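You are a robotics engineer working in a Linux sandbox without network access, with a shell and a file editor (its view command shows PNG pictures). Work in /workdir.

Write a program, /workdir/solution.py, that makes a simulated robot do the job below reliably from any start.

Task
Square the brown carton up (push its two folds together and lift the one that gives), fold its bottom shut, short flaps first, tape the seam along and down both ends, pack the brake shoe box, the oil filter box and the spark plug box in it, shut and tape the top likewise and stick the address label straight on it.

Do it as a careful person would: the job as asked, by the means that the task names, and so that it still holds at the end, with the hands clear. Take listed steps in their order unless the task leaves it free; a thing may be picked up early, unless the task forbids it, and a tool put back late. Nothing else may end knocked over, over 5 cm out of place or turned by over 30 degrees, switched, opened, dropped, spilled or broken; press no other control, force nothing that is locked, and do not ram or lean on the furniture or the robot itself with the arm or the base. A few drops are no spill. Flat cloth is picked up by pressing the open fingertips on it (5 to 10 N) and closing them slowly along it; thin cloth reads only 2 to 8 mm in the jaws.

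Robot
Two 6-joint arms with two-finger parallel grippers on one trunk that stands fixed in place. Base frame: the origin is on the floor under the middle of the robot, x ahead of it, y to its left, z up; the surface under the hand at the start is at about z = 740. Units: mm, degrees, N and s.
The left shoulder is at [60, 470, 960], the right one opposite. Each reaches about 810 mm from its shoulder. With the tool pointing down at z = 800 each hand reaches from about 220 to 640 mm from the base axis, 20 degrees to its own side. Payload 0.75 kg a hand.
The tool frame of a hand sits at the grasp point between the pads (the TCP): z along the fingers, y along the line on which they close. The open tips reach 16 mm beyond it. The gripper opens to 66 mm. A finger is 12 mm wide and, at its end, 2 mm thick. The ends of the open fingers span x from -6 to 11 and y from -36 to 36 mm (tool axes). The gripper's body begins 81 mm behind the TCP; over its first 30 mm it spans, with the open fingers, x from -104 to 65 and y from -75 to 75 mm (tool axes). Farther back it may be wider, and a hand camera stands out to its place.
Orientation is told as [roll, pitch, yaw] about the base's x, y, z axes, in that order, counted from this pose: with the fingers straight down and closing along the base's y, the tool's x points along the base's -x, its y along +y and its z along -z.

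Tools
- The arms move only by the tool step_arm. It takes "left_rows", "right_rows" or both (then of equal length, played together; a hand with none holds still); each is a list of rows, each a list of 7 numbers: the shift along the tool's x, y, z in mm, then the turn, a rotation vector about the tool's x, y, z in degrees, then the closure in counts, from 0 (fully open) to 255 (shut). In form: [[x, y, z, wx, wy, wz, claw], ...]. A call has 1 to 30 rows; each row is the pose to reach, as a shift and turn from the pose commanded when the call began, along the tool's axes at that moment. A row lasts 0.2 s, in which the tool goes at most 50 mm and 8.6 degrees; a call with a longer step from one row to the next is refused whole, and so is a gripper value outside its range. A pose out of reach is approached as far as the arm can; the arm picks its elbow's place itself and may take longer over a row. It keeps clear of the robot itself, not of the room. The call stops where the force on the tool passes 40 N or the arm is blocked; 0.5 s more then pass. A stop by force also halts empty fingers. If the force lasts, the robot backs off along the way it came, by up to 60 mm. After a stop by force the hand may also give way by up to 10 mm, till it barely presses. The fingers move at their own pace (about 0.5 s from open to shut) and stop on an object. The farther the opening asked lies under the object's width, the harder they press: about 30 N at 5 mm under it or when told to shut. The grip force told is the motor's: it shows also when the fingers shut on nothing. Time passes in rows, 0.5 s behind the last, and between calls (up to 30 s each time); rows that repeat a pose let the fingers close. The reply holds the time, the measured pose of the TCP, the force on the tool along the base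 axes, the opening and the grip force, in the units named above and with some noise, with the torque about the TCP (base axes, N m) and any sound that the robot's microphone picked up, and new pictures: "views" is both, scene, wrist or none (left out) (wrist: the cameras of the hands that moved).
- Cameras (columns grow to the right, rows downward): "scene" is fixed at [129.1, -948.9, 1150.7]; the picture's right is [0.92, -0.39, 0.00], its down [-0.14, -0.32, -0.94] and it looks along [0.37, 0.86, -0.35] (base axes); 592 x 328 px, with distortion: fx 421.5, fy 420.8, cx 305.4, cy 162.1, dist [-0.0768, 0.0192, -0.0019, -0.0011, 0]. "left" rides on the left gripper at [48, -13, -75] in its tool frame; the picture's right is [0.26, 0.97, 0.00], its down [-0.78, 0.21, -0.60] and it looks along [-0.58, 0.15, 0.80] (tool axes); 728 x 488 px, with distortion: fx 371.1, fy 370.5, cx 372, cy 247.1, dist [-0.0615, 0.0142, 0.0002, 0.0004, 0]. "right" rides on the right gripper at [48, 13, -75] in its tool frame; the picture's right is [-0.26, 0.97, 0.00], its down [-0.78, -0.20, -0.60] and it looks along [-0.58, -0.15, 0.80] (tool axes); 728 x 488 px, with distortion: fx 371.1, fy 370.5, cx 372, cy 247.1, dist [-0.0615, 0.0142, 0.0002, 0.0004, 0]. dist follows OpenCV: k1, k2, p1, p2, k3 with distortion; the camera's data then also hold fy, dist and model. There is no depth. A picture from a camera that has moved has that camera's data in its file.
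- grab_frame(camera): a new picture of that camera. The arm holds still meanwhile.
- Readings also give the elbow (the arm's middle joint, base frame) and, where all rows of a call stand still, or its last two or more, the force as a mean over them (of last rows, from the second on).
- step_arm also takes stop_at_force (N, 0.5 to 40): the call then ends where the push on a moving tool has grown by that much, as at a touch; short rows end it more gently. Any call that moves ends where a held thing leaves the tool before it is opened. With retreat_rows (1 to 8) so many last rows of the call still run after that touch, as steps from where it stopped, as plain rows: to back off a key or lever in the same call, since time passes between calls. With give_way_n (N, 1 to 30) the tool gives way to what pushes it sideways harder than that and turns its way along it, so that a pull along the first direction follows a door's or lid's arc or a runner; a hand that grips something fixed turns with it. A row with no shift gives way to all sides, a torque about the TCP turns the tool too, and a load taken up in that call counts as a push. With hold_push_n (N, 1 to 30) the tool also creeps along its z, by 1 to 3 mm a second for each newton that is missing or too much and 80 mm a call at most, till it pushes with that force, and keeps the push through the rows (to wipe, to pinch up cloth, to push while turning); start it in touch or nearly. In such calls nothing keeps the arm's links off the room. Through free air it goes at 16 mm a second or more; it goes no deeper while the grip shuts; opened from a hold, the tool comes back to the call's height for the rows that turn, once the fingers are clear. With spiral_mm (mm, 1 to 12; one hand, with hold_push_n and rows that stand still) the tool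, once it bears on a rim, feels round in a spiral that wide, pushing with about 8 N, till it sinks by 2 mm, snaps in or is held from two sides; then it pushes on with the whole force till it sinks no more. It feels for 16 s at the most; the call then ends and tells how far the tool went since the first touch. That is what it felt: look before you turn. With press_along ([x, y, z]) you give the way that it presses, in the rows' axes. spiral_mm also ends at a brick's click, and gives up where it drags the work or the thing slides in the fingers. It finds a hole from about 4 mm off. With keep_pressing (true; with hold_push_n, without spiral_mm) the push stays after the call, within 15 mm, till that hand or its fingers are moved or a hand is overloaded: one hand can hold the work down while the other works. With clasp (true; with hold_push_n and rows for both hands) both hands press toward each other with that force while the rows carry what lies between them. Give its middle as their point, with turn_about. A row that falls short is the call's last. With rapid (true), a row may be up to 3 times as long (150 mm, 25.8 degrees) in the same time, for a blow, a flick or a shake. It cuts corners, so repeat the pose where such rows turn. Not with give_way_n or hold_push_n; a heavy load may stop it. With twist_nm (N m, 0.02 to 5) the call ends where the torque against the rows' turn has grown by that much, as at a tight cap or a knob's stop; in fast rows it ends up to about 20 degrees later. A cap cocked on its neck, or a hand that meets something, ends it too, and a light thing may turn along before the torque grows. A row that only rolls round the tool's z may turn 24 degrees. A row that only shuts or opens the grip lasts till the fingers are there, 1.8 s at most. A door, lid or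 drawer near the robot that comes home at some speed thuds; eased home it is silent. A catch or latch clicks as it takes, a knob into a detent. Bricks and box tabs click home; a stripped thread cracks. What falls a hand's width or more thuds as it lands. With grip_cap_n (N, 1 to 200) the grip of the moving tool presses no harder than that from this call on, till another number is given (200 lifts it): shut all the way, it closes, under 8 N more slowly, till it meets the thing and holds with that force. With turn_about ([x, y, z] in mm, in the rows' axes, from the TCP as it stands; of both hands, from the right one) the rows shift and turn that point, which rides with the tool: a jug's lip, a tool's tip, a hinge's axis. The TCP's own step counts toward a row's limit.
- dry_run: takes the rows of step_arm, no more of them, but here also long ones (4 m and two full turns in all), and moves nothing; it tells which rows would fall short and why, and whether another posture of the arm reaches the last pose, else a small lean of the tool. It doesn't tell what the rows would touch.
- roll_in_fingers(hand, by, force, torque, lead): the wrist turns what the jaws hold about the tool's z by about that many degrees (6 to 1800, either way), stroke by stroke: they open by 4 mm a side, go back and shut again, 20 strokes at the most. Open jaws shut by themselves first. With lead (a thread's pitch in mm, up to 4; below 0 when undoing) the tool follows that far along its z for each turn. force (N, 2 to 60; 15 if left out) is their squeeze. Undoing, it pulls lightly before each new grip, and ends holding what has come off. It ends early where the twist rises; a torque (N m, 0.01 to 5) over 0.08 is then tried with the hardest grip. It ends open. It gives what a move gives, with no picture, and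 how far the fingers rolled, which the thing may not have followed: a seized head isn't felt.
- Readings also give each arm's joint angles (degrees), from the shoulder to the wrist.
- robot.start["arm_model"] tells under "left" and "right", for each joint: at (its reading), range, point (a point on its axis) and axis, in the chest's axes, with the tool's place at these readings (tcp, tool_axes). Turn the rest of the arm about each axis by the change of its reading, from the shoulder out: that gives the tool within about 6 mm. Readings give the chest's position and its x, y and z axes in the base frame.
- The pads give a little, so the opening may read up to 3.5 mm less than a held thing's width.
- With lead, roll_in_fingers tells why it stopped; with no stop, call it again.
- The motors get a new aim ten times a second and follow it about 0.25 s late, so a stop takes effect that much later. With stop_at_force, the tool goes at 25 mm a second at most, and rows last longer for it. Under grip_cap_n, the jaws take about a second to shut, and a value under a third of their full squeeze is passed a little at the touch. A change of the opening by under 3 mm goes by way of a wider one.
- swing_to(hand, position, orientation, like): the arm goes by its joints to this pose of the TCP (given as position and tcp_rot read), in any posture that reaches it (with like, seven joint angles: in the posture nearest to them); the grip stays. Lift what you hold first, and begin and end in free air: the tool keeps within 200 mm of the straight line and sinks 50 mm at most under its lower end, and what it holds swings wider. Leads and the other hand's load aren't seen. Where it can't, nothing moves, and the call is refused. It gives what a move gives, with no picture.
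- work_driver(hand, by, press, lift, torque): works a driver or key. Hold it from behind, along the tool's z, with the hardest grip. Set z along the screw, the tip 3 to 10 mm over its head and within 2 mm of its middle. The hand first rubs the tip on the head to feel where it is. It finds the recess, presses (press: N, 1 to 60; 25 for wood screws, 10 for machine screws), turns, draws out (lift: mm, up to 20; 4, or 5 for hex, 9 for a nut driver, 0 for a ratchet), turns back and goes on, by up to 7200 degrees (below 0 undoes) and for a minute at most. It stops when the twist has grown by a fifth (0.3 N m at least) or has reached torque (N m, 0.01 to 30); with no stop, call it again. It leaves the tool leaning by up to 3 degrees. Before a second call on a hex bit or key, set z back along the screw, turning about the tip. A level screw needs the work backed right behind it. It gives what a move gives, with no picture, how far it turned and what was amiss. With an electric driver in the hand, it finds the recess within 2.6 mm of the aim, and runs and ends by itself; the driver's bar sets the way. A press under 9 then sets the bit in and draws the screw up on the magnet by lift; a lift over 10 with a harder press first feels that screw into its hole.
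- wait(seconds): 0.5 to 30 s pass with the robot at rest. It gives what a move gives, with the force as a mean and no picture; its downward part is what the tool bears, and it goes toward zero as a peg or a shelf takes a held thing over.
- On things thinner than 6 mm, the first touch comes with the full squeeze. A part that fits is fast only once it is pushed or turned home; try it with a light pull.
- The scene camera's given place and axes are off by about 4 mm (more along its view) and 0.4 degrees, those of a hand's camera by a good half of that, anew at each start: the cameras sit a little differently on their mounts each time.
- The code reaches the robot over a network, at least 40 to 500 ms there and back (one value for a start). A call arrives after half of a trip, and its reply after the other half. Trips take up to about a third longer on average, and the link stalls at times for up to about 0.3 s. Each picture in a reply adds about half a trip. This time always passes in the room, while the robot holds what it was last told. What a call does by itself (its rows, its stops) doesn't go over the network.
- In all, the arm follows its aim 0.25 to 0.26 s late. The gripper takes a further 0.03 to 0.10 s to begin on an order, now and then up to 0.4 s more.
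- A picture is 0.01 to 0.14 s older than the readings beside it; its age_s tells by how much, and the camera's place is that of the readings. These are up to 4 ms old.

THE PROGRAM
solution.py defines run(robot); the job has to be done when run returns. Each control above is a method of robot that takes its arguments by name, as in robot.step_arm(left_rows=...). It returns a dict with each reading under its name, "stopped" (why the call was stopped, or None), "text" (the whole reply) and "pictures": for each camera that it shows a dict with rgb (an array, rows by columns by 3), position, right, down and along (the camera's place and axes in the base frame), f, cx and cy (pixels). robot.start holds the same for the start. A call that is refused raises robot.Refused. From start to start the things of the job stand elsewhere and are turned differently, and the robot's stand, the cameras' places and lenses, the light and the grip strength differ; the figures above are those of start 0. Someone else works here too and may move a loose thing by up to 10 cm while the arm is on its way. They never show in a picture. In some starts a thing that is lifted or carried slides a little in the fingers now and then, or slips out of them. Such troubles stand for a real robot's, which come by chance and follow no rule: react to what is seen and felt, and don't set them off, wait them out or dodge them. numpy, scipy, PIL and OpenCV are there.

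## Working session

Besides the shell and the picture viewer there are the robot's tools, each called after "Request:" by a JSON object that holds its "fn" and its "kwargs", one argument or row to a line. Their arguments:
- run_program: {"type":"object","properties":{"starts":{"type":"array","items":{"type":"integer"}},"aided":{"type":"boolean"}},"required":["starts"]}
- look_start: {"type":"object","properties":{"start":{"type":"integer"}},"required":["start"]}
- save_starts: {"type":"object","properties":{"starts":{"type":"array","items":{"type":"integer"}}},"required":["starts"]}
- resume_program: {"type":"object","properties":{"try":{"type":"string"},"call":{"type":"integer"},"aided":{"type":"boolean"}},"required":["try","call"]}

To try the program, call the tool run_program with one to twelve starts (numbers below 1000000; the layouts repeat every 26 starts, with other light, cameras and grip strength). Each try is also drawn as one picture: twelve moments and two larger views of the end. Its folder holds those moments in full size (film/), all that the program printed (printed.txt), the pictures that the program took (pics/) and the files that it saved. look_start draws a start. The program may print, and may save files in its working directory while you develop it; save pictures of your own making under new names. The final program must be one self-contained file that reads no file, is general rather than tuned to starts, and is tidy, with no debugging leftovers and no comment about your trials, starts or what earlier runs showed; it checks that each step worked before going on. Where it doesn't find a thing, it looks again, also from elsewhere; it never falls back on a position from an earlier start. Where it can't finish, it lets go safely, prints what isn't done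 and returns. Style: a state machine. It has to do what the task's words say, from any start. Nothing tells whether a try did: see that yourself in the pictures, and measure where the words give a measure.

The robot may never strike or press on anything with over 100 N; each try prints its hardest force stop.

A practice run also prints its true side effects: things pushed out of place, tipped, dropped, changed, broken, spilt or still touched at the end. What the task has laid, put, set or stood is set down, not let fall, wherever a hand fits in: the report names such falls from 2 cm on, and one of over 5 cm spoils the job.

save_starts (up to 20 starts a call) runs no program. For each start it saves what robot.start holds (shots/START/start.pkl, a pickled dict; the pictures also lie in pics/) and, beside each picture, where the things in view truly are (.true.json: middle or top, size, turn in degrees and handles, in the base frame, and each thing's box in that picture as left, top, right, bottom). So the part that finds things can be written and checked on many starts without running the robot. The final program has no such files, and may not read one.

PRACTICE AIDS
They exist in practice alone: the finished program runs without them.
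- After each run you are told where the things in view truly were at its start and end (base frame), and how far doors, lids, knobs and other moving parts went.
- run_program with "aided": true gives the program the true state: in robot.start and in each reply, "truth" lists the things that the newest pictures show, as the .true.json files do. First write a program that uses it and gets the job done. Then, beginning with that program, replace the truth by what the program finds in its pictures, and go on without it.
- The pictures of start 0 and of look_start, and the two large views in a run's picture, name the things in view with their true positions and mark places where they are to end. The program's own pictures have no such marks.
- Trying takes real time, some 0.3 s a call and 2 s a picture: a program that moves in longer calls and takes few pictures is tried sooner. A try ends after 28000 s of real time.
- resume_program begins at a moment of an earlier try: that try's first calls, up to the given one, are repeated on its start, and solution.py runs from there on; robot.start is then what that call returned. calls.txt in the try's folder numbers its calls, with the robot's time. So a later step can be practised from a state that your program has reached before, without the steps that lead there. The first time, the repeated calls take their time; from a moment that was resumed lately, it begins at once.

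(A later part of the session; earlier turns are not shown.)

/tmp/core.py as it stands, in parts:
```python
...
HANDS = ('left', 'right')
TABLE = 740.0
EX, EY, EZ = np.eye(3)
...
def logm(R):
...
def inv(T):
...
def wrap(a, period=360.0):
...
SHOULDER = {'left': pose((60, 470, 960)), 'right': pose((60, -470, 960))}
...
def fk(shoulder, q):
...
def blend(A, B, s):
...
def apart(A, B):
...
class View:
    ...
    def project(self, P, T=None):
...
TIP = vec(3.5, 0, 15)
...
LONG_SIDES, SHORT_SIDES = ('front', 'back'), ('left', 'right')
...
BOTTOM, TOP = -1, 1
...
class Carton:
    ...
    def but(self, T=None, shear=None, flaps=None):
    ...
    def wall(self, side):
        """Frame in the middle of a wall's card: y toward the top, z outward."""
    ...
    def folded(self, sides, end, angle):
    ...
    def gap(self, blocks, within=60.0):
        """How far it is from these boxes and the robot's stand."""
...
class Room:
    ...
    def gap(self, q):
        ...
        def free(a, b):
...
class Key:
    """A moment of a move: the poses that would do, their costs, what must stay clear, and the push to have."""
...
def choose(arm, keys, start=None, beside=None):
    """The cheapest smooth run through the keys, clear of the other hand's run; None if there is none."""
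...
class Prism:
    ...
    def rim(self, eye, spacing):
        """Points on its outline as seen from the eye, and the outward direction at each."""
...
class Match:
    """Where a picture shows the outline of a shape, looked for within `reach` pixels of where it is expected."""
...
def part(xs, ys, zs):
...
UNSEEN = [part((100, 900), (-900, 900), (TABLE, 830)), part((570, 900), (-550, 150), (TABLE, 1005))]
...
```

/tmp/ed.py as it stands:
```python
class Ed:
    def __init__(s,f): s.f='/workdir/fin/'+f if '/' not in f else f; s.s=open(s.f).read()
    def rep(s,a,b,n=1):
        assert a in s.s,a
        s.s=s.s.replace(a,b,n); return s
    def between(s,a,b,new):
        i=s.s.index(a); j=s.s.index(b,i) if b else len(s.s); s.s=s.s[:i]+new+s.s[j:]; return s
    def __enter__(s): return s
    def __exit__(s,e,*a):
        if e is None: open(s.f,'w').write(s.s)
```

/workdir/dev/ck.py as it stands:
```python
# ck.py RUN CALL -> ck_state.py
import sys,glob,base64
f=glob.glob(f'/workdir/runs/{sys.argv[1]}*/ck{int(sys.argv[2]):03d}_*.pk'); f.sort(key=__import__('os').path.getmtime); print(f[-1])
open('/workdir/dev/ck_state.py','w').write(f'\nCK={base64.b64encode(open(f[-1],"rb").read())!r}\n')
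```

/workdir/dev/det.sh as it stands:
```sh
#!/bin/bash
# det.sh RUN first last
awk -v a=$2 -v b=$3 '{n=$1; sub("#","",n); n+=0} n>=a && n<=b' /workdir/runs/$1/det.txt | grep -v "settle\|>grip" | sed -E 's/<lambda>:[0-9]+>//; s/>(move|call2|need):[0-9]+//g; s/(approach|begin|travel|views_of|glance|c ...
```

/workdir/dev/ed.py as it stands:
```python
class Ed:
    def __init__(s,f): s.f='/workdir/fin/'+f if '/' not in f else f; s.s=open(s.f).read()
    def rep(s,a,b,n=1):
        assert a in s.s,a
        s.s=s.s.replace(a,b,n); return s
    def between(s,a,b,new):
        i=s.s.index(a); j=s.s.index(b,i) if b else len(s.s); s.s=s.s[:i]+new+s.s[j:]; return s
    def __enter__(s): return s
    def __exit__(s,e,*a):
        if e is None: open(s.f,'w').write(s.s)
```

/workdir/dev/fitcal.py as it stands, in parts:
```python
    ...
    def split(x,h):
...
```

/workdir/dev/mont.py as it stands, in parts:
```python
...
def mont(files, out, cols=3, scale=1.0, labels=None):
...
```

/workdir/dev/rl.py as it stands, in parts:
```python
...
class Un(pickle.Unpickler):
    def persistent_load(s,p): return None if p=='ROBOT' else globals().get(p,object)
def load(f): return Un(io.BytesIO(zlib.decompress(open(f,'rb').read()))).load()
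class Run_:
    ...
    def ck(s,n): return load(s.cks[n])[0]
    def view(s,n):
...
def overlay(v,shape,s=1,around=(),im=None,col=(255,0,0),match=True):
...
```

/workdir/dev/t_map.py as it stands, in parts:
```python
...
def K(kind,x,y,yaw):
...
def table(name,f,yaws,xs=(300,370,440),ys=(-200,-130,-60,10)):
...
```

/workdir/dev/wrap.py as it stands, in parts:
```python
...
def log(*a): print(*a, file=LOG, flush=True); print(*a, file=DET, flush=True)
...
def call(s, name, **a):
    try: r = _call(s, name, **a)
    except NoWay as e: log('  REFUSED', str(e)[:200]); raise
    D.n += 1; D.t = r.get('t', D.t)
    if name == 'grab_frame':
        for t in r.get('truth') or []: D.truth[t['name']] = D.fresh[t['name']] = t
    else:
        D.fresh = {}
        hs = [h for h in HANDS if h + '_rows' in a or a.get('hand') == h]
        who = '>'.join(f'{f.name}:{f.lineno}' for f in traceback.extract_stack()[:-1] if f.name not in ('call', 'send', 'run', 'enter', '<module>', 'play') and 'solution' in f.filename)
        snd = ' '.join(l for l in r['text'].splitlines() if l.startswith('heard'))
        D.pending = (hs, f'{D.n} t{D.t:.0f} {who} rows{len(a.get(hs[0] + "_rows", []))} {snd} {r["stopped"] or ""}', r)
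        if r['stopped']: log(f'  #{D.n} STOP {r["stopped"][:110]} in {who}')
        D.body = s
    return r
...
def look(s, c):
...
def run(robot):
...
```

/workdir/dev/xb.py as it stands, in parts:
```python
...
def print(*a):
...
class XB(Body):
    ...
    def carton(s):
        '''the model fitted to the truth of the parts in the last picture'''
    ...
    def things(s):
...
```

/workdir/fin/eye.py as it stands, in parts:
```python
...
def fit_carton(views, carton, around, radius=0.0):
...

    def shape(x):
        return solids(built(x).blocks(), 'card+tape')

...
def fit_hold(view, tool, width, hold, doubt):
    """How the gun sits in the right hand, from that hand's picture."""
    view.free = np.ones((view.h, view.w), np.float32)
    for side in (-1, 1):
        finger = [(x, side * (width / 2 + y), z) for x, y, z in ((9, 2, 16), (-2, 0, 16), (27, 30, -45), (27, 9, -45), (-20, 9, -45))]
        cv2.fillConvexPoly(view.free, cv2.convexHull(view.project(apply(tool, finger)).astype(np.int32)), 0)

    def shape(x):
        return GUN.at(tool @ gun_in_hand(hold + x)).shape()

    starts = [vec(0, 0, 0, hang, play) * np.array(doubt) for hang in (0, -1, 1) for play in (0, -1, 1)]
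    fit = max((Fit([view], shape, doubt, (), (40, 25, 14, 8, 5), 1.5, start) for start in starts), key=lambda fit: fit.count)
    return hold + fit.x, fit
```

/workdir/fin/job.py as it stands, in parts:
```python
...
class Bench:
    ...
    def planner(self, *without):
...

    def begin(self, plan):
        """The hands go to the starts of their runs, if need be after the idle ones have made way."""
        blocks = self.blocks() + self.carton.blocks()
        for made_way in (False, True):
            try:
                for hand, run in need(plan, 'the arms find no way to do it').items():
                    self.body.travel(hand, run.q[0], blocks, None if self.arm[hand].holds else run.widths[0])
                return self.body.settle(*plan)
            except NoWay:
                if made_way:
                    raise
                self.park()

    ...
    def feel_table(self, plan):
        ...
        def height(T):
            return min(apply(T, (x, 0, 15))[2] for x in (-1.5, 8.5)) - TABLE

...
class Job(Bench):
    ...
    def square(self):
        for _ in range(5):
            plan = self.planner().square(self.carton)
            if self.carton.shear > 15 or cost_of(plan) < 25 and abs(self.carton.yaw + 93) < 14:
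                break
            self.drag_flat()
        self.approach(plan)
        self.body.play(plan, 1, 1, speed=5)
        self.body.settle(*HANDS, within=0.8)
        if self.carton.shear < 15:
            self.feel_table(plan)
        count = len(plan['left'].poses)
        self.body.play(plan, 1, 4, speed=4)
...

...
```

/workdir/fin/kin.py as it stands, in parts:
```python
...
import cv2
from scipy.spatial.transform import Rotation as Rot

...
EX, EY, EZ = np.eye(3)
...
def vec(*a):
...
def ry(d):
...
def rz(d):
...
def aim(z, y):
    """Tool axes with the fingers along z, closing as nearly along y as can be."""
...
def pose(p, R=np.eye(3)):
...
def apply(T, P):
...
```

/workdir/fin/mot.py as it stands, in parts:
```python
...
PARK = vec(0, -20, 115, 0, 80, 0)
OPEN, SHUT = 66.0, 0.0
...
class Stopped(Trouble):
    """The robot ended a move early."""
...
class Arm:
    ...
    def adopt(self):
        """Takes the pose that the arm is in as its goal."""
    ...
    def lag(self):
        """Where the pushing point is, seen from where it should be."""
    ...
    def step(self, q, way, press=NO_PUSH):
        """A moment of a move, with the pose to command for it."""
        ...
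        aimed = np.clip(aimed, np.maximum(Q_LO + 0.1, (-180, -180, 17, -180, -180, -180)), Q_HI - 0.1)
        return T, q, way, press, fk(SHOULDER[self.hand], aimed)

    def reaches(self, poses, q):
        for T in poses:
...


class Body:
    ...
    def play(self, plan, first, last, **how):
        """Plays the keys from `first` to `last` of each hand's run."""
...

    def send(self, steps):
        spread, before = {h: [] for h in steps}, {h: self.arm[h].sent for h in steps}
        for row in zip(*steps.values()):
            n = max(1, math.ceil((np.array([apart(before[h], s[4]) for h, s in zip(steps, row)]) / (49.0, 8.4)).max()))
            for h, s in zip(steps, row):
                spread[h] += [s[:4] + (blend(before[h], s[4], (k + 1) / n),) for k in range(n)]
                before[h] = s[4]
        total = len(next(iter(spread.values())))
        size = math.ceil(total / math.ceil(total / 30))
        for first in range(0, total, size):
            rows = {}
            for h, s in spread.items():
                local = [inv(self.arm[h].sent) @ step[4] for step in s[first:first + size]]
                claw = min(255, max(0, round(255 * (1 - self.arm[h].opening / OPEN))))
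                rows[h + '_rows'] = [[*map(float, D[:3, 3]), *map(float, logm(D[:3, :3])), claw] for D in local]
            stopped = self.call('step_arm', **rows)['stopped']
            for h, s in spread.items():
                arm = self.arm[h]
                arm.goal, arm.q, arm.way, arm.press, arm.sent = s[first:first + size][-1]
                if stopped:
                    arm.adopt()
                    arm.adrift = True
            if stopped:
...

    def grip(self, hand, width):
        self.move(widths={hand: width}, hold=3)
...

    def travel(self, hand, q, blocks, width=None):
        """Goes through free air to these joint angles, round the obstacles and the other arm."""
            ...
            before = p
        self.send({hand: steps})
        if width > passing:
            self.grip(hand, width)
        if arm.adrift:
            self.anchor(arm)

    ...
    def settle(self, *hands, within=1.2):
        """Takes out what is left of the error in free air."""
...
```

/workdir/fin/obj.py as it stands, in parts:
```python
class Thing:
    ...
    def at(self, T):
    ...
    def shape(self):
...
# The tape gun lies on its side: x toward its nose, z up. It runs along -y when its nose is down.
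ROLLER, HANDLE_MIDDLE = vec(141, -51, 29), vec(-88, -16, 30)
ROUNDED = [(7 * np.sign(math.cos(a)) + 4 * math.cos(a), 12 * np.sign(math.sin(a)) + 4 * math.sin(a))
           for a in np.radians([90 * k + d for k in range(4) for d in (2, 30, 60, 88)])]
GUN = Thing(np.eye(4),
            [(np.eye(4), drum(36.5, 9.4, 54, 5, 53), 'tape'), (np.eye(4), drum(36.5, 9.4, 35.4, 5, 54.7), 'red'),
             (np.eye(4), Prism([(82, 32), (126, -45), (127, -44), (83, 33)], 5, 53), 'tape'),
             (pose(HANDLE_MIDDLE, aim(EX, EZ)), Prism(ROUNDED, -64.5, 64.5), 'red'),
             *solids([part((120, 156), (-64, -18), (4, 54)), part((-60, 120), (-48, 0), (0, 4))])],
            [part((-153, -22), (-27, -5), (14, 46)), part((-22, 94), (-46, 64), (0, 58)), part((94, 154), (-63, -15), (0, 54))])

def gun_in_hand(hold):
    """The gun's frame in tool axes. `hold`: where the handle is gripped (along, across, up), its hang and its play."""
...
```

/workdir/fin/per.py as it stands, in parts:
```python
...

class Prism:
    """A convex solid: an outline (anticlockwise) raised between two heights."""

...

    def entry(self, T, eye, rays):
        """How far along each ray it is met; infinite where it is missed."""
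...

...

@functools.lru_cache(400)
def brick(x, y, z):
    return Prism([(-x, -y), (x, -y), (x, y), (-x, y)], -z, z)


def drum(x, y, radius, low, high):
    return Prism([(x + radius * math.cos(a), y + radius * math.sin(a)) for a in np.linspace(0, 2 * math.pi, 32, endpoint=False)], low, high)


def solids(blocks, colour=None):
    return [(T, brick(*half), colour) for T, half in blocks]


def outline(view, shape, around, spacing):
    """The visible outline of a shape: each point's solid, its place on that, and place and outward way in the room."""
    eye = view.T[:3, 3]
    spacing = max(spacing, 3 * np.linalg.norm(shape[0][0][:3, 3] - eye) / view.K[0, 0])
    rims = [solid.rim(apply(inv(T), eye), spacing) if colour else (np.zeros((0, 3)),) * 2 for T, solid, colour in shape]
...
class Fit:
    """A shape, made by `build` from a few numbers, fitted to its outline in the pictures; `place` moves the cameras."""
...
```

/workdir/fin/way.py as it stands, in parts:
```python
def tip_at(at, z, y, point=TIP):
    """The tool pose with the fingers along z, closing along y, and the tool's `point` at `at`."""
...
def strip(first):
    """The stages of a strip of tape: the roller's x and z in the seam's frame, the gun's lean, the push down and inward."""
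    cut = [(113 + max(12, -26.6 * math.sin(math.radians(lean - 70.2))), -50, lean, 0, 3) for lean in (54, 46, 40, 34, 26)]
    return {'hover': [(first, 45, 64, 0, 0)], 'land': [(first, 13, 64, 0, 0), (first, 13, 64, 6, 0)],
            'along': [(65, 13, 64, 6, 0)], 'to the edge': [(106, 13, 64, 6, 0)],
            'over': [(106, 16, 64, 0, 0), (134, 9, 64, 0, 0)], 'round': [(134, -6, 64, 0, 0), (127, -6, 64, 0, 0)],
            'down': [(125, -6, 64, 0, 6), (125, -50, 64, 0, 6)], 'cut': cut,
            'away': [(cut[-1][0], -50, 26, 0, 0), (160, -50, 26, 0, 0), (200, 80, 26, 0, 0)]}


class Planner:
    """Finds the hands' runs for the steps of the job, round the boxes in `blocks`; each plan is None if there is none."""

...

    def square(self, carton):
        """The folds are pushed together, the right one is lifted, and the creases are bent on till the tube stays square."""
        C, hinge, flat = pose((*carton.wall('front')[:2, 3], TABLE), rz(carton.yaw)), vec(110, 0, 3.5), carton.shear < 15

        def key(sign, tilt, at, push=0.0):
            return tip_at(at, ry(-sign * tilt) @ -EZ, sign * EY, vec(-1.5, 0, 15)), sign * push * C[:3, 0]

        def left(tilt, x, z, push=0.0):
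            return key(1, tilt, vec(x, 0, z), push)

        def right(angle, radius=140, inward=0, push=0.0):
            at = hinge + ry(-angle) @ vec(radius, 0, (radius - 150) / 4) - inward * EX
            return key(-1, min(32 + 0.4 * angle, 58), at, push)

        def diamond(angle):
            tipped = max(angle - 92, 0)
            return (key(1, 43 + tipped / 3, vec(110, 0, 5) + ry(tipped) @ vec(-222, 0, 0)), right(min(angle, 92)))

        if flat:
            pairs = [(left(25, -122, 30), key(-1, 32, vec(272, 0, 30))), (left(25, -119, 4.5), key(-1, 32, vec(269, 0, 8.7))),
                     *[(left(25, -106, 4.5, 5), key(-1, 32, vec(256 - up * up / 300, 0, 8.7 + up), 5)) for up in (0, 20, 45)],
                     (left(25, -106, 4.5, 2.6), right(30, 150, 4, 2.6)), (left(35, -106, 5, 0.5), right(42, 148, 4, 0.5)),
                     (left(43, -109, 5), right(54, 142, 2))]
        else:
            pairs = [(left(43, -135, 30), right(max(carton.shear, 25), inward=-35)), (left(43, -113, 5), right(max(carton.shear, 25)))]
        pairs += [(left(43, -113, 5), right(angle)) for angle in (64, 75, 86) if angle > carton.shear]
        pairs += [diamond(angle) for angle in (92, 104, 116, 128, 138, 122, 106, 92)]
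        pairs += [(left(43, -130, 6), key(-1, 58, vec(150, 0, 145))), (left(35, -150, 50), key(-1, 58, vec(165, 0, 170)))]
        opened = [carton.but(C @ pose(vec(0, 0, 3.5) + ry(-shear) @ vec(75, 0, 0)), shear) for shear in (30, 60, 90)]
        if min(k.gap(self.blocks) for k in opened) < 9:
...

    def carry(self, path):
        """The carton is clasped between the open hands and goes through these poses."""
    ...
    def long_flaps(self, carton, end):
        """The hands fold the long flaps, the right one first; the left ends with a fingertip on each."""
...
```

```bash
cd /workdir/dev; python3 - <<'E'
from ed import Ed
with Ed('kin.py') as e: e.rep("from scipy.spatial.transform","from scipy.spatial import ConvexHull\nfrom scipy.spatial.transform")
with Ed('per.py') as e:
    e.between('class Prism:','    def entry(','''class Solid:
    """The convex solid that these corners span."""

    def __init__(self, corners):
        hull = ConvexHull(corners)
        planes, face = np.unique(hull.equations.round(6), axis=0, return_inverse=True)
        edges = np.array([(*np.delete(triangle, k), face[i], face[j]) for i, triangle in enumerate(hull.simplices)
                          for k, j in enumerate(hull.neighbors[i]) if face[i] < face[j]])
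        self.normals, self.levels = planes[:, :3], -planes[:, 3]
        self.starts, self.ends, self.faces = hull.points[edges[:, 0]], hull.points[edges[:, 1]], edges[:, 2:]

''')
    e.between('@functools.lru_cache(400)\ndef brick','def solids(','''@functools.lru_cache(400)
def brick(x, y, z, radius=0.0):
    """A box by its half sizes, with rounded edges if a radius is given."""
    ways = [rz(a) @ ry(-b) @ EX for a in (0, 30, 60, 90) for b in (0, 30, 60, 90)]
    corner = np.unique((vec(x, y, z) + radius * (np.array(ways) - 1)).round(6), axis=0)
    return Solid(np.vstack([corner * signs for signs in itertools.product((-1, 1), repeat=3)]))


def prism(outline, low, high):
    return Solid([(*point, z) for point in outline for z in (low, high)])


def drum(x, y, radius, low, high):
    return prism([(x + radius * math.cos(a), y + radius * math.sin(a)) for a in np.linspace(0, 2 * math.pi, 32, endpoint=False)], low, high)


''')
with Ed('obj.py') as e:
    e.between('ROUNDED =','GUN = Thing','')
    e.rep("Prism([(82","prism([(82"); e.rep("(pose(HANDLE_MIDDLE, aim(EX, EZ)), Prism(ROUNDED, -64.5, 64.5), 'red')","(pose(HANDLE_MIDDLE), brick(64.5, 11, 16, 6), 'red')")
with Ed('eye.py') as e:
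    e.between("    for side in (-1, 1):\n        finger =","    def shape(x):\n        return GUN","""    finger = ((9, 0, 16), (9, 2, 16), (-2, 0, 16), (-2, 2, 16), (27, 30, -45), (27, 6, -45), (-20, 6, -45), (-20, 30, -45))
    fingers = [(tool, Solid([(x, side * (width / 2 + y), z) for x, y, z in finger]), None) for side in (-1, 1)]

""")
    e.rep("Fit([view], shape, doubt, (), (40","Fit([view], shape, doubt, fingers, (40")
E
sed -i "s/globals().get(p,object)/globals().get(p.replace('Prism','Solid'),object)/" rl.py
cat > t_hold.py <<'E'
exec(open('rl.py').read())
from scipy.optimize import least_squares
R=Run_('052_start11'); NS=(221,226,228,231,234,253,305,310,316,399,402,404,406,409,426)
V=[R.view(n) for n in NS]; H=[]
def fingers(v):
    T,w=v.m['tool']['right']
    finger = ((9, 0, 16), (9, 2, 16), (-2, 0, 16), (-2, 2, 16), (27, 30, -45), (27, 6, -45), (-20, 6, -45), (-20, 30, -45))
    return [(T, Solid([(x, side * (w / 2 + y), z) for x, y, z in finger]), None) for side in (-1, 1)]
for v in V:
    T=v.m['tool']['right'][0]; t=v.m['truth']['red tape gun']; v.free[:]=1; v.robot=[]
    def res(h):
        G=T@gun_in_hand(h); return np.r_[apply(G,(0,0,29))-t['centre'],apply(G,(-93.5,-17,30))-t['handles'][0],(np.degrees(np.arccos(G[2,2]))-t['tilt'])*1.5,h[1]*3]
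    H.append(least_squares(res,[-100,0,29,84,0]).x)
if __name__=='__main__':
    ims=[]
    for i in (0,3,4,11):
        v=V[i]; T,w=v.m['tool']['right']; h,f=fit_hold(v,T,w,H[i],(3,.6,2,2,2)); print(H[i],h,f.support)
        ims.append(overlay(v,GUN.at(T@gun_in_hand(h)).shape(),around=fingers(v)))
    mont(ims,'../view/a.png',2)
E
python3 t_hold.py
```

```text
[-95.8  -0.5  30.6  82.7   1.6] [-96.3   0.4  27.5  80.    0.4] 0.25949367088607594
[-97.9  -0.1  31.5  83.    4.4] [-95.8  -0.8  28.4  83.3   4.2] 0.5076923076923077
[-98.7  -0.1  30.2  83.6  -0.4] [-97.1   0.2  27.4  81.   -0.4] 0.34551495016611294
[-99.9   0.1  29.   85.8   4.5] [-97.6  -0.8  25.5  86.    5.8] 0.45209580838323354
```

View /workdir/view/a.png

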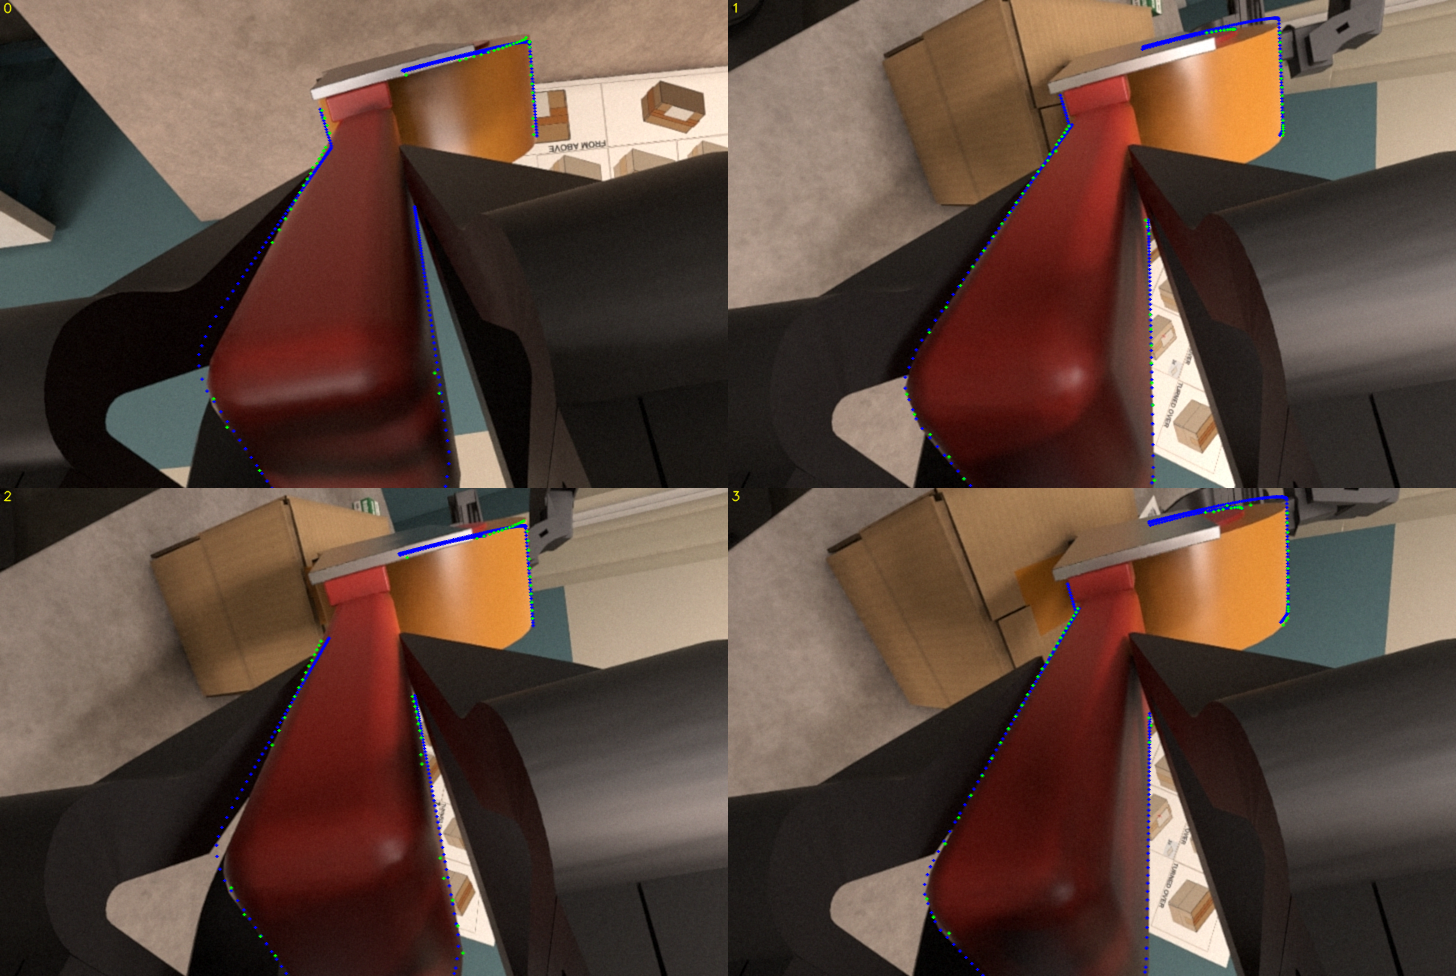

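```bash
cd /workdir/dev; cat > t_hold2.py <<'E'
__name__='x'; exec(open('t_hold.py').read())
for v in V: v.colours.smooth=70*np.log(cv2.GaussianBlur(v.colours.smooth,(0,0),1.2)+6)
def looks(p):
    end,cy,cz,hy,hz,r,lo,rad,rx_,ry_=p
    return [(np.eye(4), drum(rx_, ry_, rad, lo, lo+48), 'tape'), (np.eye(4), drum(rx_, ry_, 35.4, lo, lo+49.7), 'red'),
     (pose(((end-23)/2,cy,cz)),brick((-23-end)/2,hy,hz,r),'red'),*solids([part((120, 156), (-64, -18), (4, 54)), part((-30, 120), (-48, 0), (0, 4)),part((-24, 0), (-32, 0), (4, 46))])]
def resid(v,h,L,ms):
    T=v.m['tool']['right'][0]@gun_in_hand(h); out=[]
    for i,m in ms:   # distance of matched pixels to the present outline
        F=T@L[i][0]; pts=L[i][1].rim(apply(inv(F),v.T[:3,3]),0.25)[0]; px=v.project(apply(F,pts)); 
        from scipy.spatial import ConvexHull as CH
        px=px[(apply(inv(v.T)@F,pts)[:,2]>12)]
        from scipy.spatial import cKDTree
        k=cKDTree(px).query(m[0])[1]; out.append(((m[0]-px[k])*m[1]).sum(1))
    return np.concatenate(out)
p0=vec(-152.5,-16,30,11,16,6,5,54,36.5,9.4); p=p0.copy(); X=np.array(H); H0=X.copy(); X[:,2]-=2.5
for reach in (25,12,7,5):
    M=[]
    for v,h in zip(V,X):
        T=v.m['tool']['right'][0]@gun_in_hand(h); m=Match(v,[(T@a,b,c) for a,b,c in looks(p)],fingers(v),reach,1.0)
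        M.append([(i,(m.px[m.part==i],m.normal[m.part==i])) for i in (0,2) if (m.part==i).any()])
    for it in range(3):
        L=looks(p); Ls=[looks(p+.1*e) for e in np.eye(len(p))]; N=len(p)+X.size; A=np.zeros((N,N)); g=np.zeros(N); rr=[]
        for k,(v,h,ms) in enumerate(zip(V,X,M)):
            r=resid(v,h,L,ms); J=np.zeros((len(r),N)); rr.append(r)
            for j,l in enumerate(Ls): J[:,j]=(resid(v,h,l,ms)-r)/.1
            for j in range(5): J[:,len(p)+5*k+j]=(resid(v,h+.05*np.eye(5)[j],L,ms)-r)/.05
            w=.3/(max(1,reach/4)**2+r**2); A+=J.T@(J*w[:,None]); g+=J.T@(r*w)
        x=np.r_[p-p0,(X-H0).ravel()]; d=np.r_[[2,1,1,1,1,2,.5,.5,.5,.5],np.tile([2,.6,3,1.2,1.2],len(X))]
        s=-np.linalg.solve(A+np.diag(1/d**2),g+x/d**2); p=p+s[:len(p)]; X=X+s[len(p):].reshape(-1,5)
    print(reach,p,np.median(np.abs(np.concatenate(rr))).round(2),len(np.concatenate(rr)))
for n,h,h0 in zip(NS,X,H0): print(n,h,h-h0)
ims=[]
for i in (0,3,4,11):
    v=V[i]; T=v.m['tool']['right'][0]@gun_in_hand(X[i]); ims.append(overlay(v,[(T@a,b,c) for a,b,c in looks(p)],around=fingers(v)))
mont(ims,'../view/a.png',2,.75)
E
time python3 t_hold2.py
```

```text
25 [-153.1  -17.1   31.    10.8   17.3    6.7    6.    53.9   36.3   10.2] 1.67 2974
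12 [-154.8  -16.7   29.8   10.1   18.3    7.     6.4   54.4   36.1   10.4] 1.08 2933
7 [-155.2  -16.5   29.2   10.    18.7    7.5    6.5   54.3   36.    10.3] 0.77 2676
5 [-155.8  -16.3   29.    10.1   18.8    7.8    6.8   54.4   36.4   10.5] 0.57 2473
221 [-96.7   0.5  25.9  81.5  -0.5] [-1.   1.  -4.7 -1.2 -2.1]
226 [-96.2  -0.3  27.3  83.3  -1.3] [ 1.7 -0.3 -3.9 -0.1  0.1]
228 [-96.8  -1.   26.5  83.2   3.1] [ 1.3 -1.1 -5.  -0.7  0.5]
231 [-96.8  -1.1  26.5  82.8   3.6] [ 1.1 -0.9 -5.  -0.1 -0.8]
234 [-97.4  -0.3  26.8  82.8  -1.1] [ 1.3 -0.1 -3.4 -0.8 -0.7]
253 [-96.1   0.1  26.4  83.8  -2.1] [-0.7  0.6 -2.3 -1.2 -2.3]
305 [-95.8   0.5  26.4  81.7  -0.5] [-2.1  1.  -4.7 -0.8 -2.1]
310 [-95.9  -0.2  26.8  82.7   0.1] [ 1.2 -0.2 -5.4 -0.8  0.7]
316 [-95.5  -0.3  27.3  82.2  -1. ] [ 1.1 -0.2 -4.1 -0.7 -0.8]
399 [-99.3   0.8  23.4  84.7  -0.3] [-1.3  1.3 -5.1 -0.2 -2.2]
402 [-98.1  -0.3  24.8  85.2  -1.2] [ 1.4 -0.2 -3.9  0.1 -0.4]
404 [-99.2  -1.1  23.9  86.    5.4] [ 0.7 -1.2 -5.1  0.2  0.9]
406 [-99.   -1.4  24.1  85.7   6. ] [ 0.6 -1.4 -4.5 -0.1 -0.4]
409 [-99.6  -0.3  24.6  86.   -1.1] [ 0.9 -0.2 -3.5 -0.2 -0.4]
426 [-103.2   -0.2   24.5   92.6   -1.7] [-2.   0.2 -2.3 -0.4 -1.4]
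real	0m21.814s
user	0m28.431s
sys	0m4.707s
```

View /workdir/view/a.png

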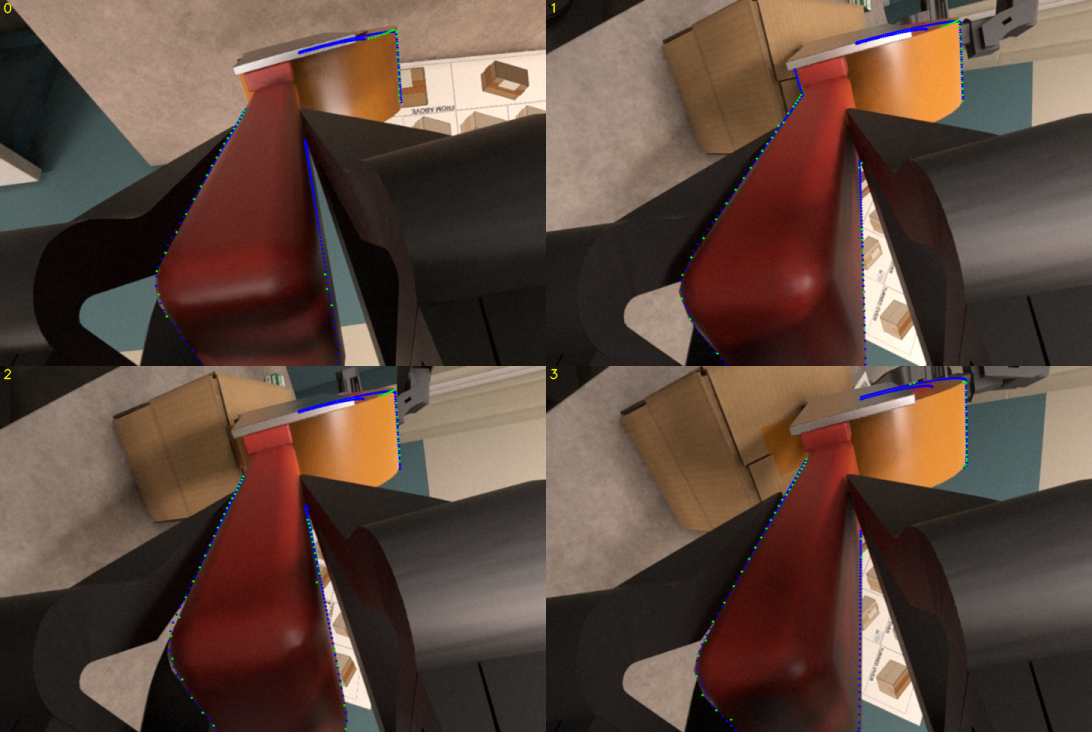

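```bash
cd /workdir/dev; python3 - <<'E'
from ed import Ed
with Ed('obj.py') as e:
    e.rep("(pose(HANDLE_MIDDLE), brick(64.5, 11, 16, 6), 'red')","(pose(HANDLE_MIDDLE), brick(66.4, 10.2, 18.6, 7.8), 'red')")
    e.rep("vec(-88, -16, 30)","vec(-89.4, -16.3, 29)")
    e.rep("drum(36.5, 9.4, 54, 5, 53), 'tape'), (np.eye(4), drum(36.5, 9.4, 35.4, 5, 54.7)","drum(36.5, 10.2, 54.3, 6.3, 54), 'tape'), (np.eye(4), drum(36.5, 10.2, 35.4, 6.3, 55.5)")
    e.rep("part((-60, 120), (-48, 0), (0, 4))])]","part((-30, 120), (-48, 0), (0, 4)), part((-24, 0), (-32, 0), (4, 46))])]")
    e.rep("part((-153, -22), (-27, -5), (14, 46))","part((-156, -22), (-27, -5), (10, 48))")
with Ed('eye.py') as e:
    e.rep("    finger = ((9, 0, 16)","    view.colours.smooth = 70 * np.log(cv2.GaussianBlur(view.colours.smooth, (0, 0), 1.2) + 6)\n    finger = ((9, 0, 16)")
    e.rep("(40, 25, 14, 8, 5), 1.5, start)","(40, 25, 14, 8, 5), 1.0, start)")
E
python3 - <<'E'
__name__='x'; exec(open('t_hold.py').read())
for v,h0 in zip(V,H):
    T,w=v.m['tool']['right']; t=time.time(); h,f=fit_hold(v,T,w,vec(-97,0,27,84,0),(5,.8,4,6,5)); print(v.n,h,h-h0,round(f.support,2),f.count,round(time.time()-t,1))
ims=[R.view(n).rgb[...,::-1] for n in R.ns if n in (266,267,345,346,384,385,439,440,459)]
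mont(ims,'../view/a.png',3,.66)
E
./det.sh 052_start11 305 331 | cut -c1-190 | grep -v "lift_off\|travel"
```

```text
221 [-98.8   1.8  24.8  82.1   0.3] [-3.   2.3 -5.7 -0.6 -1.1] 0.37 117 1.2
226 [-96.5   0.   27.3  83.1  -1.1] [ 1.4 -0.1 -3.8 -0.3  0.3] 0.57 179 1.2
228 [-96.9  -0.7  26.6  83.2   3.2] [ 1.1 -0.9 -4.9 -0.7  0.8] 0.46 147 1.2
231 [-96.9  -0.9  26.5  82.4   3.8] [ 0.9 -0.7 -5.1 -0.6 -0.5] 0.42 133 1.2
234 [-97.4   0.   26.8  82.2  -1. ] [ 1.3  0.1 -3.5 -1.4 -0.5] 0.47 144 1.2
253 [-96.2   0.4  26.6  84.   -1.9] [-0.9  0.8 -2.1 -1.1 -2. ] 0.5 163 1.2
305 [-98.3   2.1  25.1  82.6   0.6] [-4.7  2.6 -6.1  0.  -0.8] 0.36 122 1.2
310 [-95.5  -0.3  27.3  82.   -0.1] [ 1.5 -0.4 -5.  -1.5  0.6] 0.42 124 1.3
316 [-95.7   0.   27.3  82.   -0.9] [ 1.   0.1 -4.1 -0.9 -0.6] 0.47 142 1.5
399 [-99.6   1.2  23.   83.7  -0.2] [-1.6  1.7 -5.5 -1.2 -2. ] 0.4 130 1.2
402 [-98.2   0.   24.8  85.1  -1.1] [ 1.2  0.1 -4.   0.  -0.1] 0.51 167 1.2
404 [-99.7  -1.1  24.4  86.2   5.5] [ 0.2 -1.3 -4.6  0.4  1.2] 0.44 139 1.2
406 [-99.1  -1.2  24.3  85.7   6.2] [ 0.5 -1.2 -4.3 -0.1 -0.1] 0.44 139 1.2
409 [-99.8  -0.   24.8  87.   -0.9] [ 0.7 -0.  -3.3  0.8  0. ] 0.47 158 1.2
426 [-100.9    0.2   24.1   89.4   -2.1] [ 0.3  0.6 -2.7 -3.7 -1.7] 0.34 115 1.2
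 #305 hold [-98.7 0.3 28.6 79.7 0.7] 0.34 n93 [9 -1.3 0.2]
306 t685 tape:2143>carry_gun:1933 rows20 | r at[428 -46 985] lag[-0.3 -1.8 -3.5] w21.8
 #308 hold [-99.2 0.4 28.2 82.4 0.3] 0.46 n124 [5.9 1.2 1.8]
309 t690 tape:2145>roll:2138 rows12 heard: rip | r at[424 -57 931] lag[1.1 0.6 -0.7] p[0 0 -6] w21.8
 #310 hold [-100.2 0.8 27.9 80.5 1.8] 0.36 n103 [9.7 0.1 1.2]
311 t695 tape:2148>roll:2138 rows16 heard: rip, rip | r at[406 -114 933] lag[-1 1.7 -1.3] p[0 0 -6] w21.8
312 t699 tape:2148>roll:2138 rows15 heard: rip, rip | r at[381 -170 931] lag[-2.4 1.5 -0.8] p[0 0 -6] w21.8
 #313 hold [-98.8 -0 29.5 79.9 1.8] 0.33 n92 [7.5 -1.1 0.3]
314 t703 tape:2148>roll:2138 rows11 heard: rip | r at[369 -208 931] lag[-1.7 1.7 -0.9] p[0 0 -6] w21.8
315 t706 tape:2150>roll:2138 rows13 | r at[366 -219 958] lag[-0.9 1.3 1.6] w21.8
 #316 hold [-100.1 0.5 28.6 80 0.6] 0.42 n115 [8.3 0.8 -0.7]
317 t710 tape:2152>roll:2138 rows8 | r at[371 -217 938] lag[3.2 -1.6 1.2] w21.8
324 t721 tape:2156 rows5 | l at[444 -1 893] lag[1.1 1.6 1 ] w0.0
325 t726 tape:2157>roll:2138 rows19 heard: rip, rip | l at[426 -17 892] lag[-16.9 -14.1 0.8] p[-2 -5.7 -1.8] w0.0 | r at[371 -205 909] lag[2.6 9.3 15.8] p[2 5.7 0 ] w22.6
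326 t731 tape:2159>roll:2138 rows21 heard: rip | l at[430 -15 891] lag[-12.4 -12.5 -0.2] p[-1 -2.8 -0.9] w0.0 | r at[380 -193 911] lag[8.8 14.4 24.1] p[1 2.8 0 ] w22.8
327 t736 tape:2159>roll:2138 rows20 heard: rip | l at[430 -15 891] lag[-12.2 -12.3 -0.6] p[-1 -2.8 -0.9] w0.0 | r at[384 -180 916] lag[13.4 29.3 37 ] p[1 2.8 0 ] w22.8
328 t737 tape:2160 rows2 | l at[440 -7 891] lag[-2.4 -4.6 -0.6] w0.0 | r at[384 -180 916] lag[13.2 28.9 36.8] w22.8
329 t743 tape:2161>roll:2138 rows29 heard: rip, rip, snap | r at[346 -270 1011] lag[-1.9 3.7 1.4] w21.8
330 t745 tape:2163 rows3 | l at[449 21 891] lag[-1.9 0.9 -0.5] w0.0
331 t750 tape:2164>lay_gun:1939>carry_gun:1933 rows23 | r at[637 -422 799] lag[0.2 -0.5 -2 ] w21.8
```

View /workdir/view/a.png

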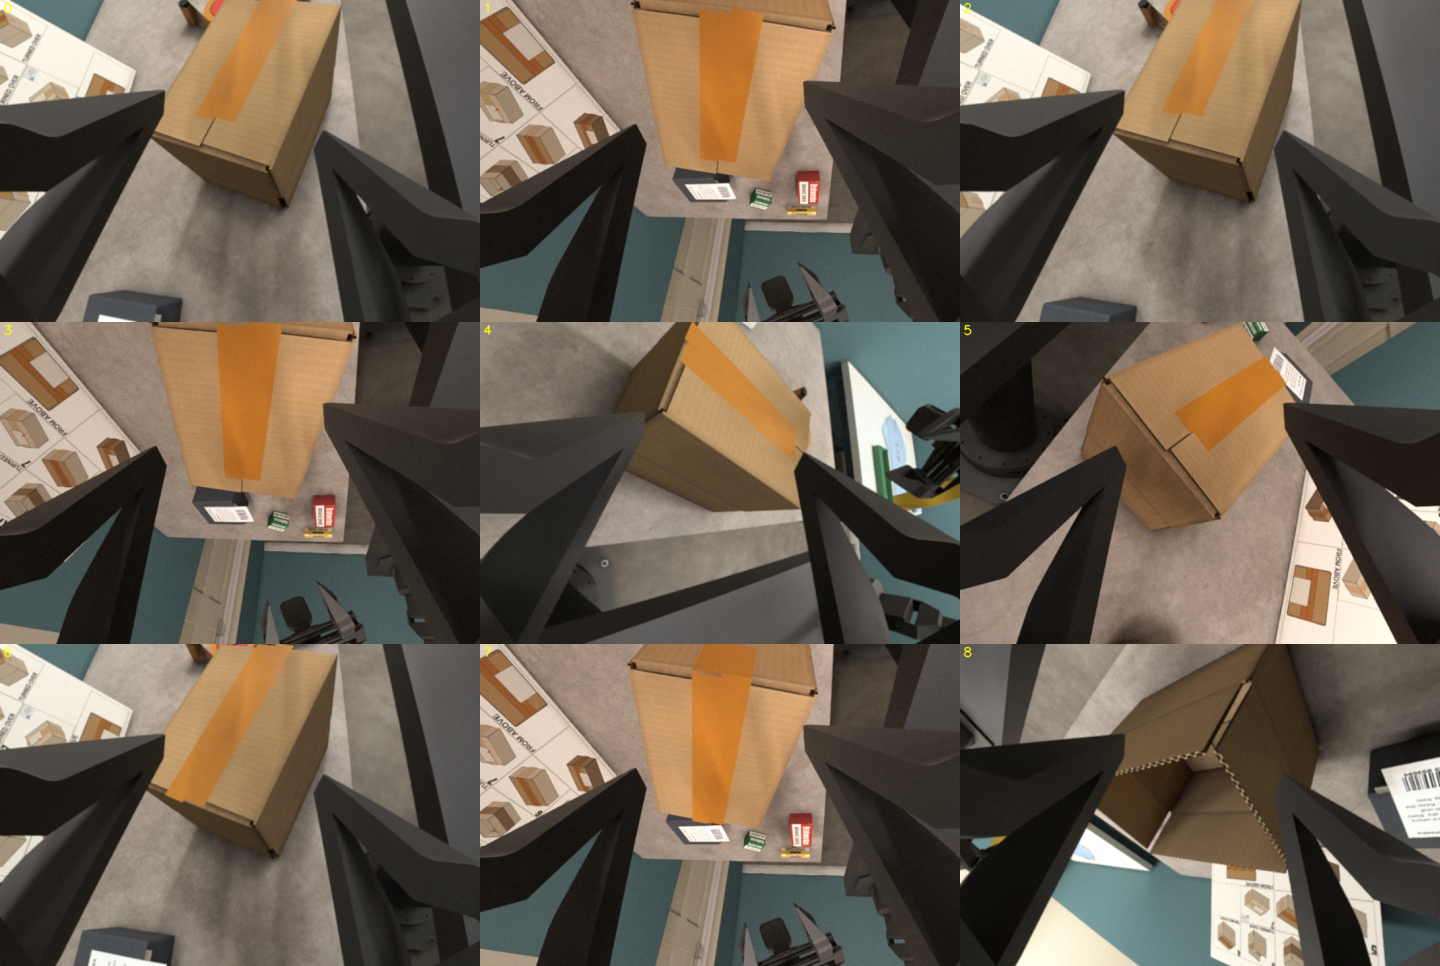

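```bash
cd /workdir/dev
python3 - <<'E'
from ed import Ed
with Ed('way.py') as e:
    e.between("    def square(self, carton):","    def carry(self, path):",'''    def square(self, carton):
        """The folds are pushed together, the right one rises on a fingertip, and the creases are bent on till the tube stays square."""
        C, hinge = pose((*carton.wall('front')[:2, 3], TABLE), rz(carton.yaw)), vec(110, 0, 3.5)

        def under(angle, outward=0.0, push=0.0):
            at = hinge + ry(-angle) @ vec(143, 0, min(angle / 12 - 8, -2.5) + 1.4 * (angle < 3))
            return at + outward * EX, np.interp(angle, (35, 90), (34, 64)), -push

        if carton.shear < 15:
            pairs = [((vec(-124, 0, 30), 20, 0), (vec(273, 0, 30), 34, 0)), ((vec(-120, 0, 4.2), 20, 0), under(2, 17)),
                     *[((vec(-109, 0, 4.2), 20, 4), under(angle, 0, 4)) for angle in (2, 9, 18)],
                     *[((vec(-109, 0, 4.5), tilt, push), under(angle, 0, push)) for angle, tilt, push in ((30, 25, 2.6), (42, 35, 1), (54, 43, 0))]]
        else:
            pairs = [((vec(-135, 0, 30), 43, 0), under(carton.shear, 35)), ((vec(-113, 0, 5), 43, 0), under(carton.shear))]
        pairs += [((vec(-113, 0, 5), 43, 0), under(angle)) for angle in (64, 75, 86) if angle > carton.shear]
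        pairs += [((vec(110, 0, 5) + ry(tip) @ vec(-222, 0, 0), 43 + tip / 3, 0), under(92)) for tip in (0, 12, 24, 36, 46, 28, 12, 0)]
        pairs += [((vec(-135, 0, 8), 43, 0), under(92, 35)), ((vec(-150, 0, 50), 35, 0), (vec(165, 0, 170), 64, 0))]
        opened = [carton.but(C @ pose(vec(0, 0, 3.5) + ry(-shear) @ vec(75, 0, 0)), shear) for shear in (30, 60, 90)]
        if min(k.gap(self.blocks) for k in opened) < 9:
            return None
        left, right = zip(*pairs)
        tries = {'left': [[Key(C @ tip_at(at + y * EY, ry(-tilt) @ -EZ, EY, vec(-1.5, 0, 15)), self.blocks, abs(y) / 150, OPEN - abs(y), push=push * C[:3, 0])
                           for at, tilt, push in left] for y in (0, -22, 22)],
                 'right': [[Key(C @ tip_at(at, rz(yaw) @ ry(tilt) @ -EZ, way * rz(yaw) @ ry(tilt) @ EX, TIP + way * 34 * EY), self.blocks, abs(yaw) / 60, OPEN,
                                push=push * C[:3, 0]) for at, tilt, push in right] for way in (1, -1) for yaw in (0, -18, 18)]}
        plan = {hand: min((choose(self.arm[hand], keys) for keys in tries[hand]), key=lambda run: run.cost if run else math.inf) for hand in HANDS}
        return plan if all(plan.values()) else None

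''')
    e.between("    return {'hover':","class Planner",'''    return {'hover': [(first, 45, 64, 0, 0)], 'land': [(first, 13, 64, 0, 0), (first, 13, 64, 6, 0)],
            'along': [(max(first + 10, 65), 13, 64, 6, 0)], 'to the edge': [(106, 13, 64, 6, 0)],
            'over': [(106, 18, 64, 0, 0), (137, 14, 64, 0, 0)], 'round': [(137, -6, 64, 0, 0), (128, -6, 64, 0, 0)],
            'against': [(125, -6, 64, 0, 2.5), (125, -9, 64, 0, 6)], 'down': [(125, -9, 64, 0, 6), (125, -52, 64, 0, 6)], 'cut': cut,
            'away': [(cut[-1][0], -52, 26, 0, 0), (160, -52, 26, 0, 0), (200, 80, 26, 0, 0)]}


''')
    e.rep("math.radians(lean - 70.2))), -50, lean","math.radians(lean - 70.2))), -52, lean")
with Ed('mot.py') as e:
    e.rep("        return T, q, way, press, fk(SHOULDER[self.hand], aimed)","        return T, q, way, press, self.opening, fk(SHOULDER[self.hand], aimed)")
    e.between("    def send(self, steps):","    def grip(self",'''    def send(self, steps):
        spread, before = {h: [] for h in steps}, {h: self.arm[h].sent for h in steps}
        for row in zip(*steps.values()):
            n = max(1, math.ceil((np.array([apart(before[h], s[-1]) for h, s in zip(steps, row)]) / (49.0, 8.4)).max()))
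            for h, s in zip(steps, row):
                spread[h] += [(*s[:-1], blend(before[h], s[-1], (k + 1) / n)) for k in range(n)]
                before[h] = s[-1]
        total = len(next(iter(spread.values())))
        size = math.ceil(total / math.ceil(total / 30))
        for first in range(0, total, size):
            rows = {h + '_rows': [self.arm[h].row(*step[-2:]) for step in s[first:first + size]] for h, s in spread.items()}
            stopped = self.call('step_arm', **rows)['stopped']
            for h, s in spread.items():
                arm = self.arm[h]
                arm.goal, arm.q, arm.way, arm.press, _, arm.sent = s[first:first + size][-1]
                if stopped:
                    arm.adopt()
                    arm.adrift = True
            if stopped:
                raise Stopped(stopped)

''')
    e.rep("    def reaches(self, poses, q):",'''    def row(self, opening, command):
        D = inv(self.sent) @ command
        return [*map(float, D[:3, 3]), *map(float, logm(D[:3, :3])), min(255, max(0, round(255 * (1 - opening / OPEN))))]

    def reaches(self, poses, q):''')
    e.rep('''        self.send({hand: steps})
        if width > passing:
            self.grip(hand, width)
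''','''        arm.opening = width
        self.send({hand: steps + [arm.step(q, way)] * 2 * (width > passing)})
''')
with Ed('job.py') as e:
    e.rep("    def begin(self, plan):","    def begin(self, plan, exactly=False):")
    e.rep("                return self.body.settle(*plan)","                return self.body.settle(*plan) if exactly else None")
    e.rep("            return min(apply(T, (x, 0, 15))[2] for x in (-1.5, 8.5)) - TABLE","            return min(apply(T, (x, y, 15))[2] for x in (-1.5, 8.5) for y in (-35, 35)) - TABLE")
    e.rep("""        self.body.settle(*HANDS, within=0.8)
""","")
with Ed('../dev/wrap.py') as e:
    e.rep("        if r['stopped']: log(","""        odd = [l for l in r['text'].splitlines() if not l.startswith(('left_', 'right_', 't:', 'chest', 'heard', 'stopped'))]
        if odd and globals().get('ODD', 1): print('   TEXT', ' // '.join(odd)[:400], file=DET)
        if r['stopped']: log(""")
E
python3 ck.py 052_start11 582; sed -i 's/^CK=/CK0=/' ck_state.py
cat > e1.py <<'E'

def EXPERIMENT(job, name):
    if abs(job.body.robot.start['left_position'][1]-D.y11)<3:
        globals()['Prism']=Solid
        old=Un(io.BytesIO(zlib.decompress(base64.b64decode(CK0)))).load()[0]
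        job.carton=old.carton; job.things={k:v for k,v in old.things.items()}
        for h in HANDS: job.body.travel(h,PARK,UNSEEN,OPEN)
        plan=old.planner(*old.packed).long_flaps(old.carton.folded(SHORT_SIDES,TOP,88),TOP)
        for h in HANDS: log(h,[T[:3,2].round(1) for T in plan[h].poses],plan[h].q[4])
        job.begin(plan)
        for k in range(1,8):
            job.body.play(plan,k,k,speed=6); log(k,[a.lag() for a in job.arm.values()],[a.sent[:3,3] for a in job.arm.values()]); log(D.pending[2]['text'] if k==4 else '')
            if k in (2,4): job.eyes.look('scene')
        return
    job.run(job.survey)
STOP_AT=lambda s,n: n=='stand' or D.n>260
E
python3 -c "
import pickle;print('D.y11=',pickle.load(open('/workdir/shots/11/start.pkl','rb'))['left_position'][1])" > e1b.py
./build.sh ck_state.py e1.py wrap.py e1b.py; python3 - <<'E'
exec(open('t_map.py').read().split("if __name__")[0])
table('square',lambda x,y,w:P.square(K('flat',x,y,w)),(-75,-90,-105),(330,400,470),(-300,-230,-160,-90))
E
```

```text
/workdir/runs/052_start11/ck582_fold_long.pk
square
  -75  999  999  999  999 |   50   47   39   32 |  999   20   21   21
  -90   20   18   20   19 |  999   11   12   12 |  999   29    8    8
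  -105  999  999  999  999 |  999   37    8    9 |  999  999  999   10
  s/plan 0.31
```

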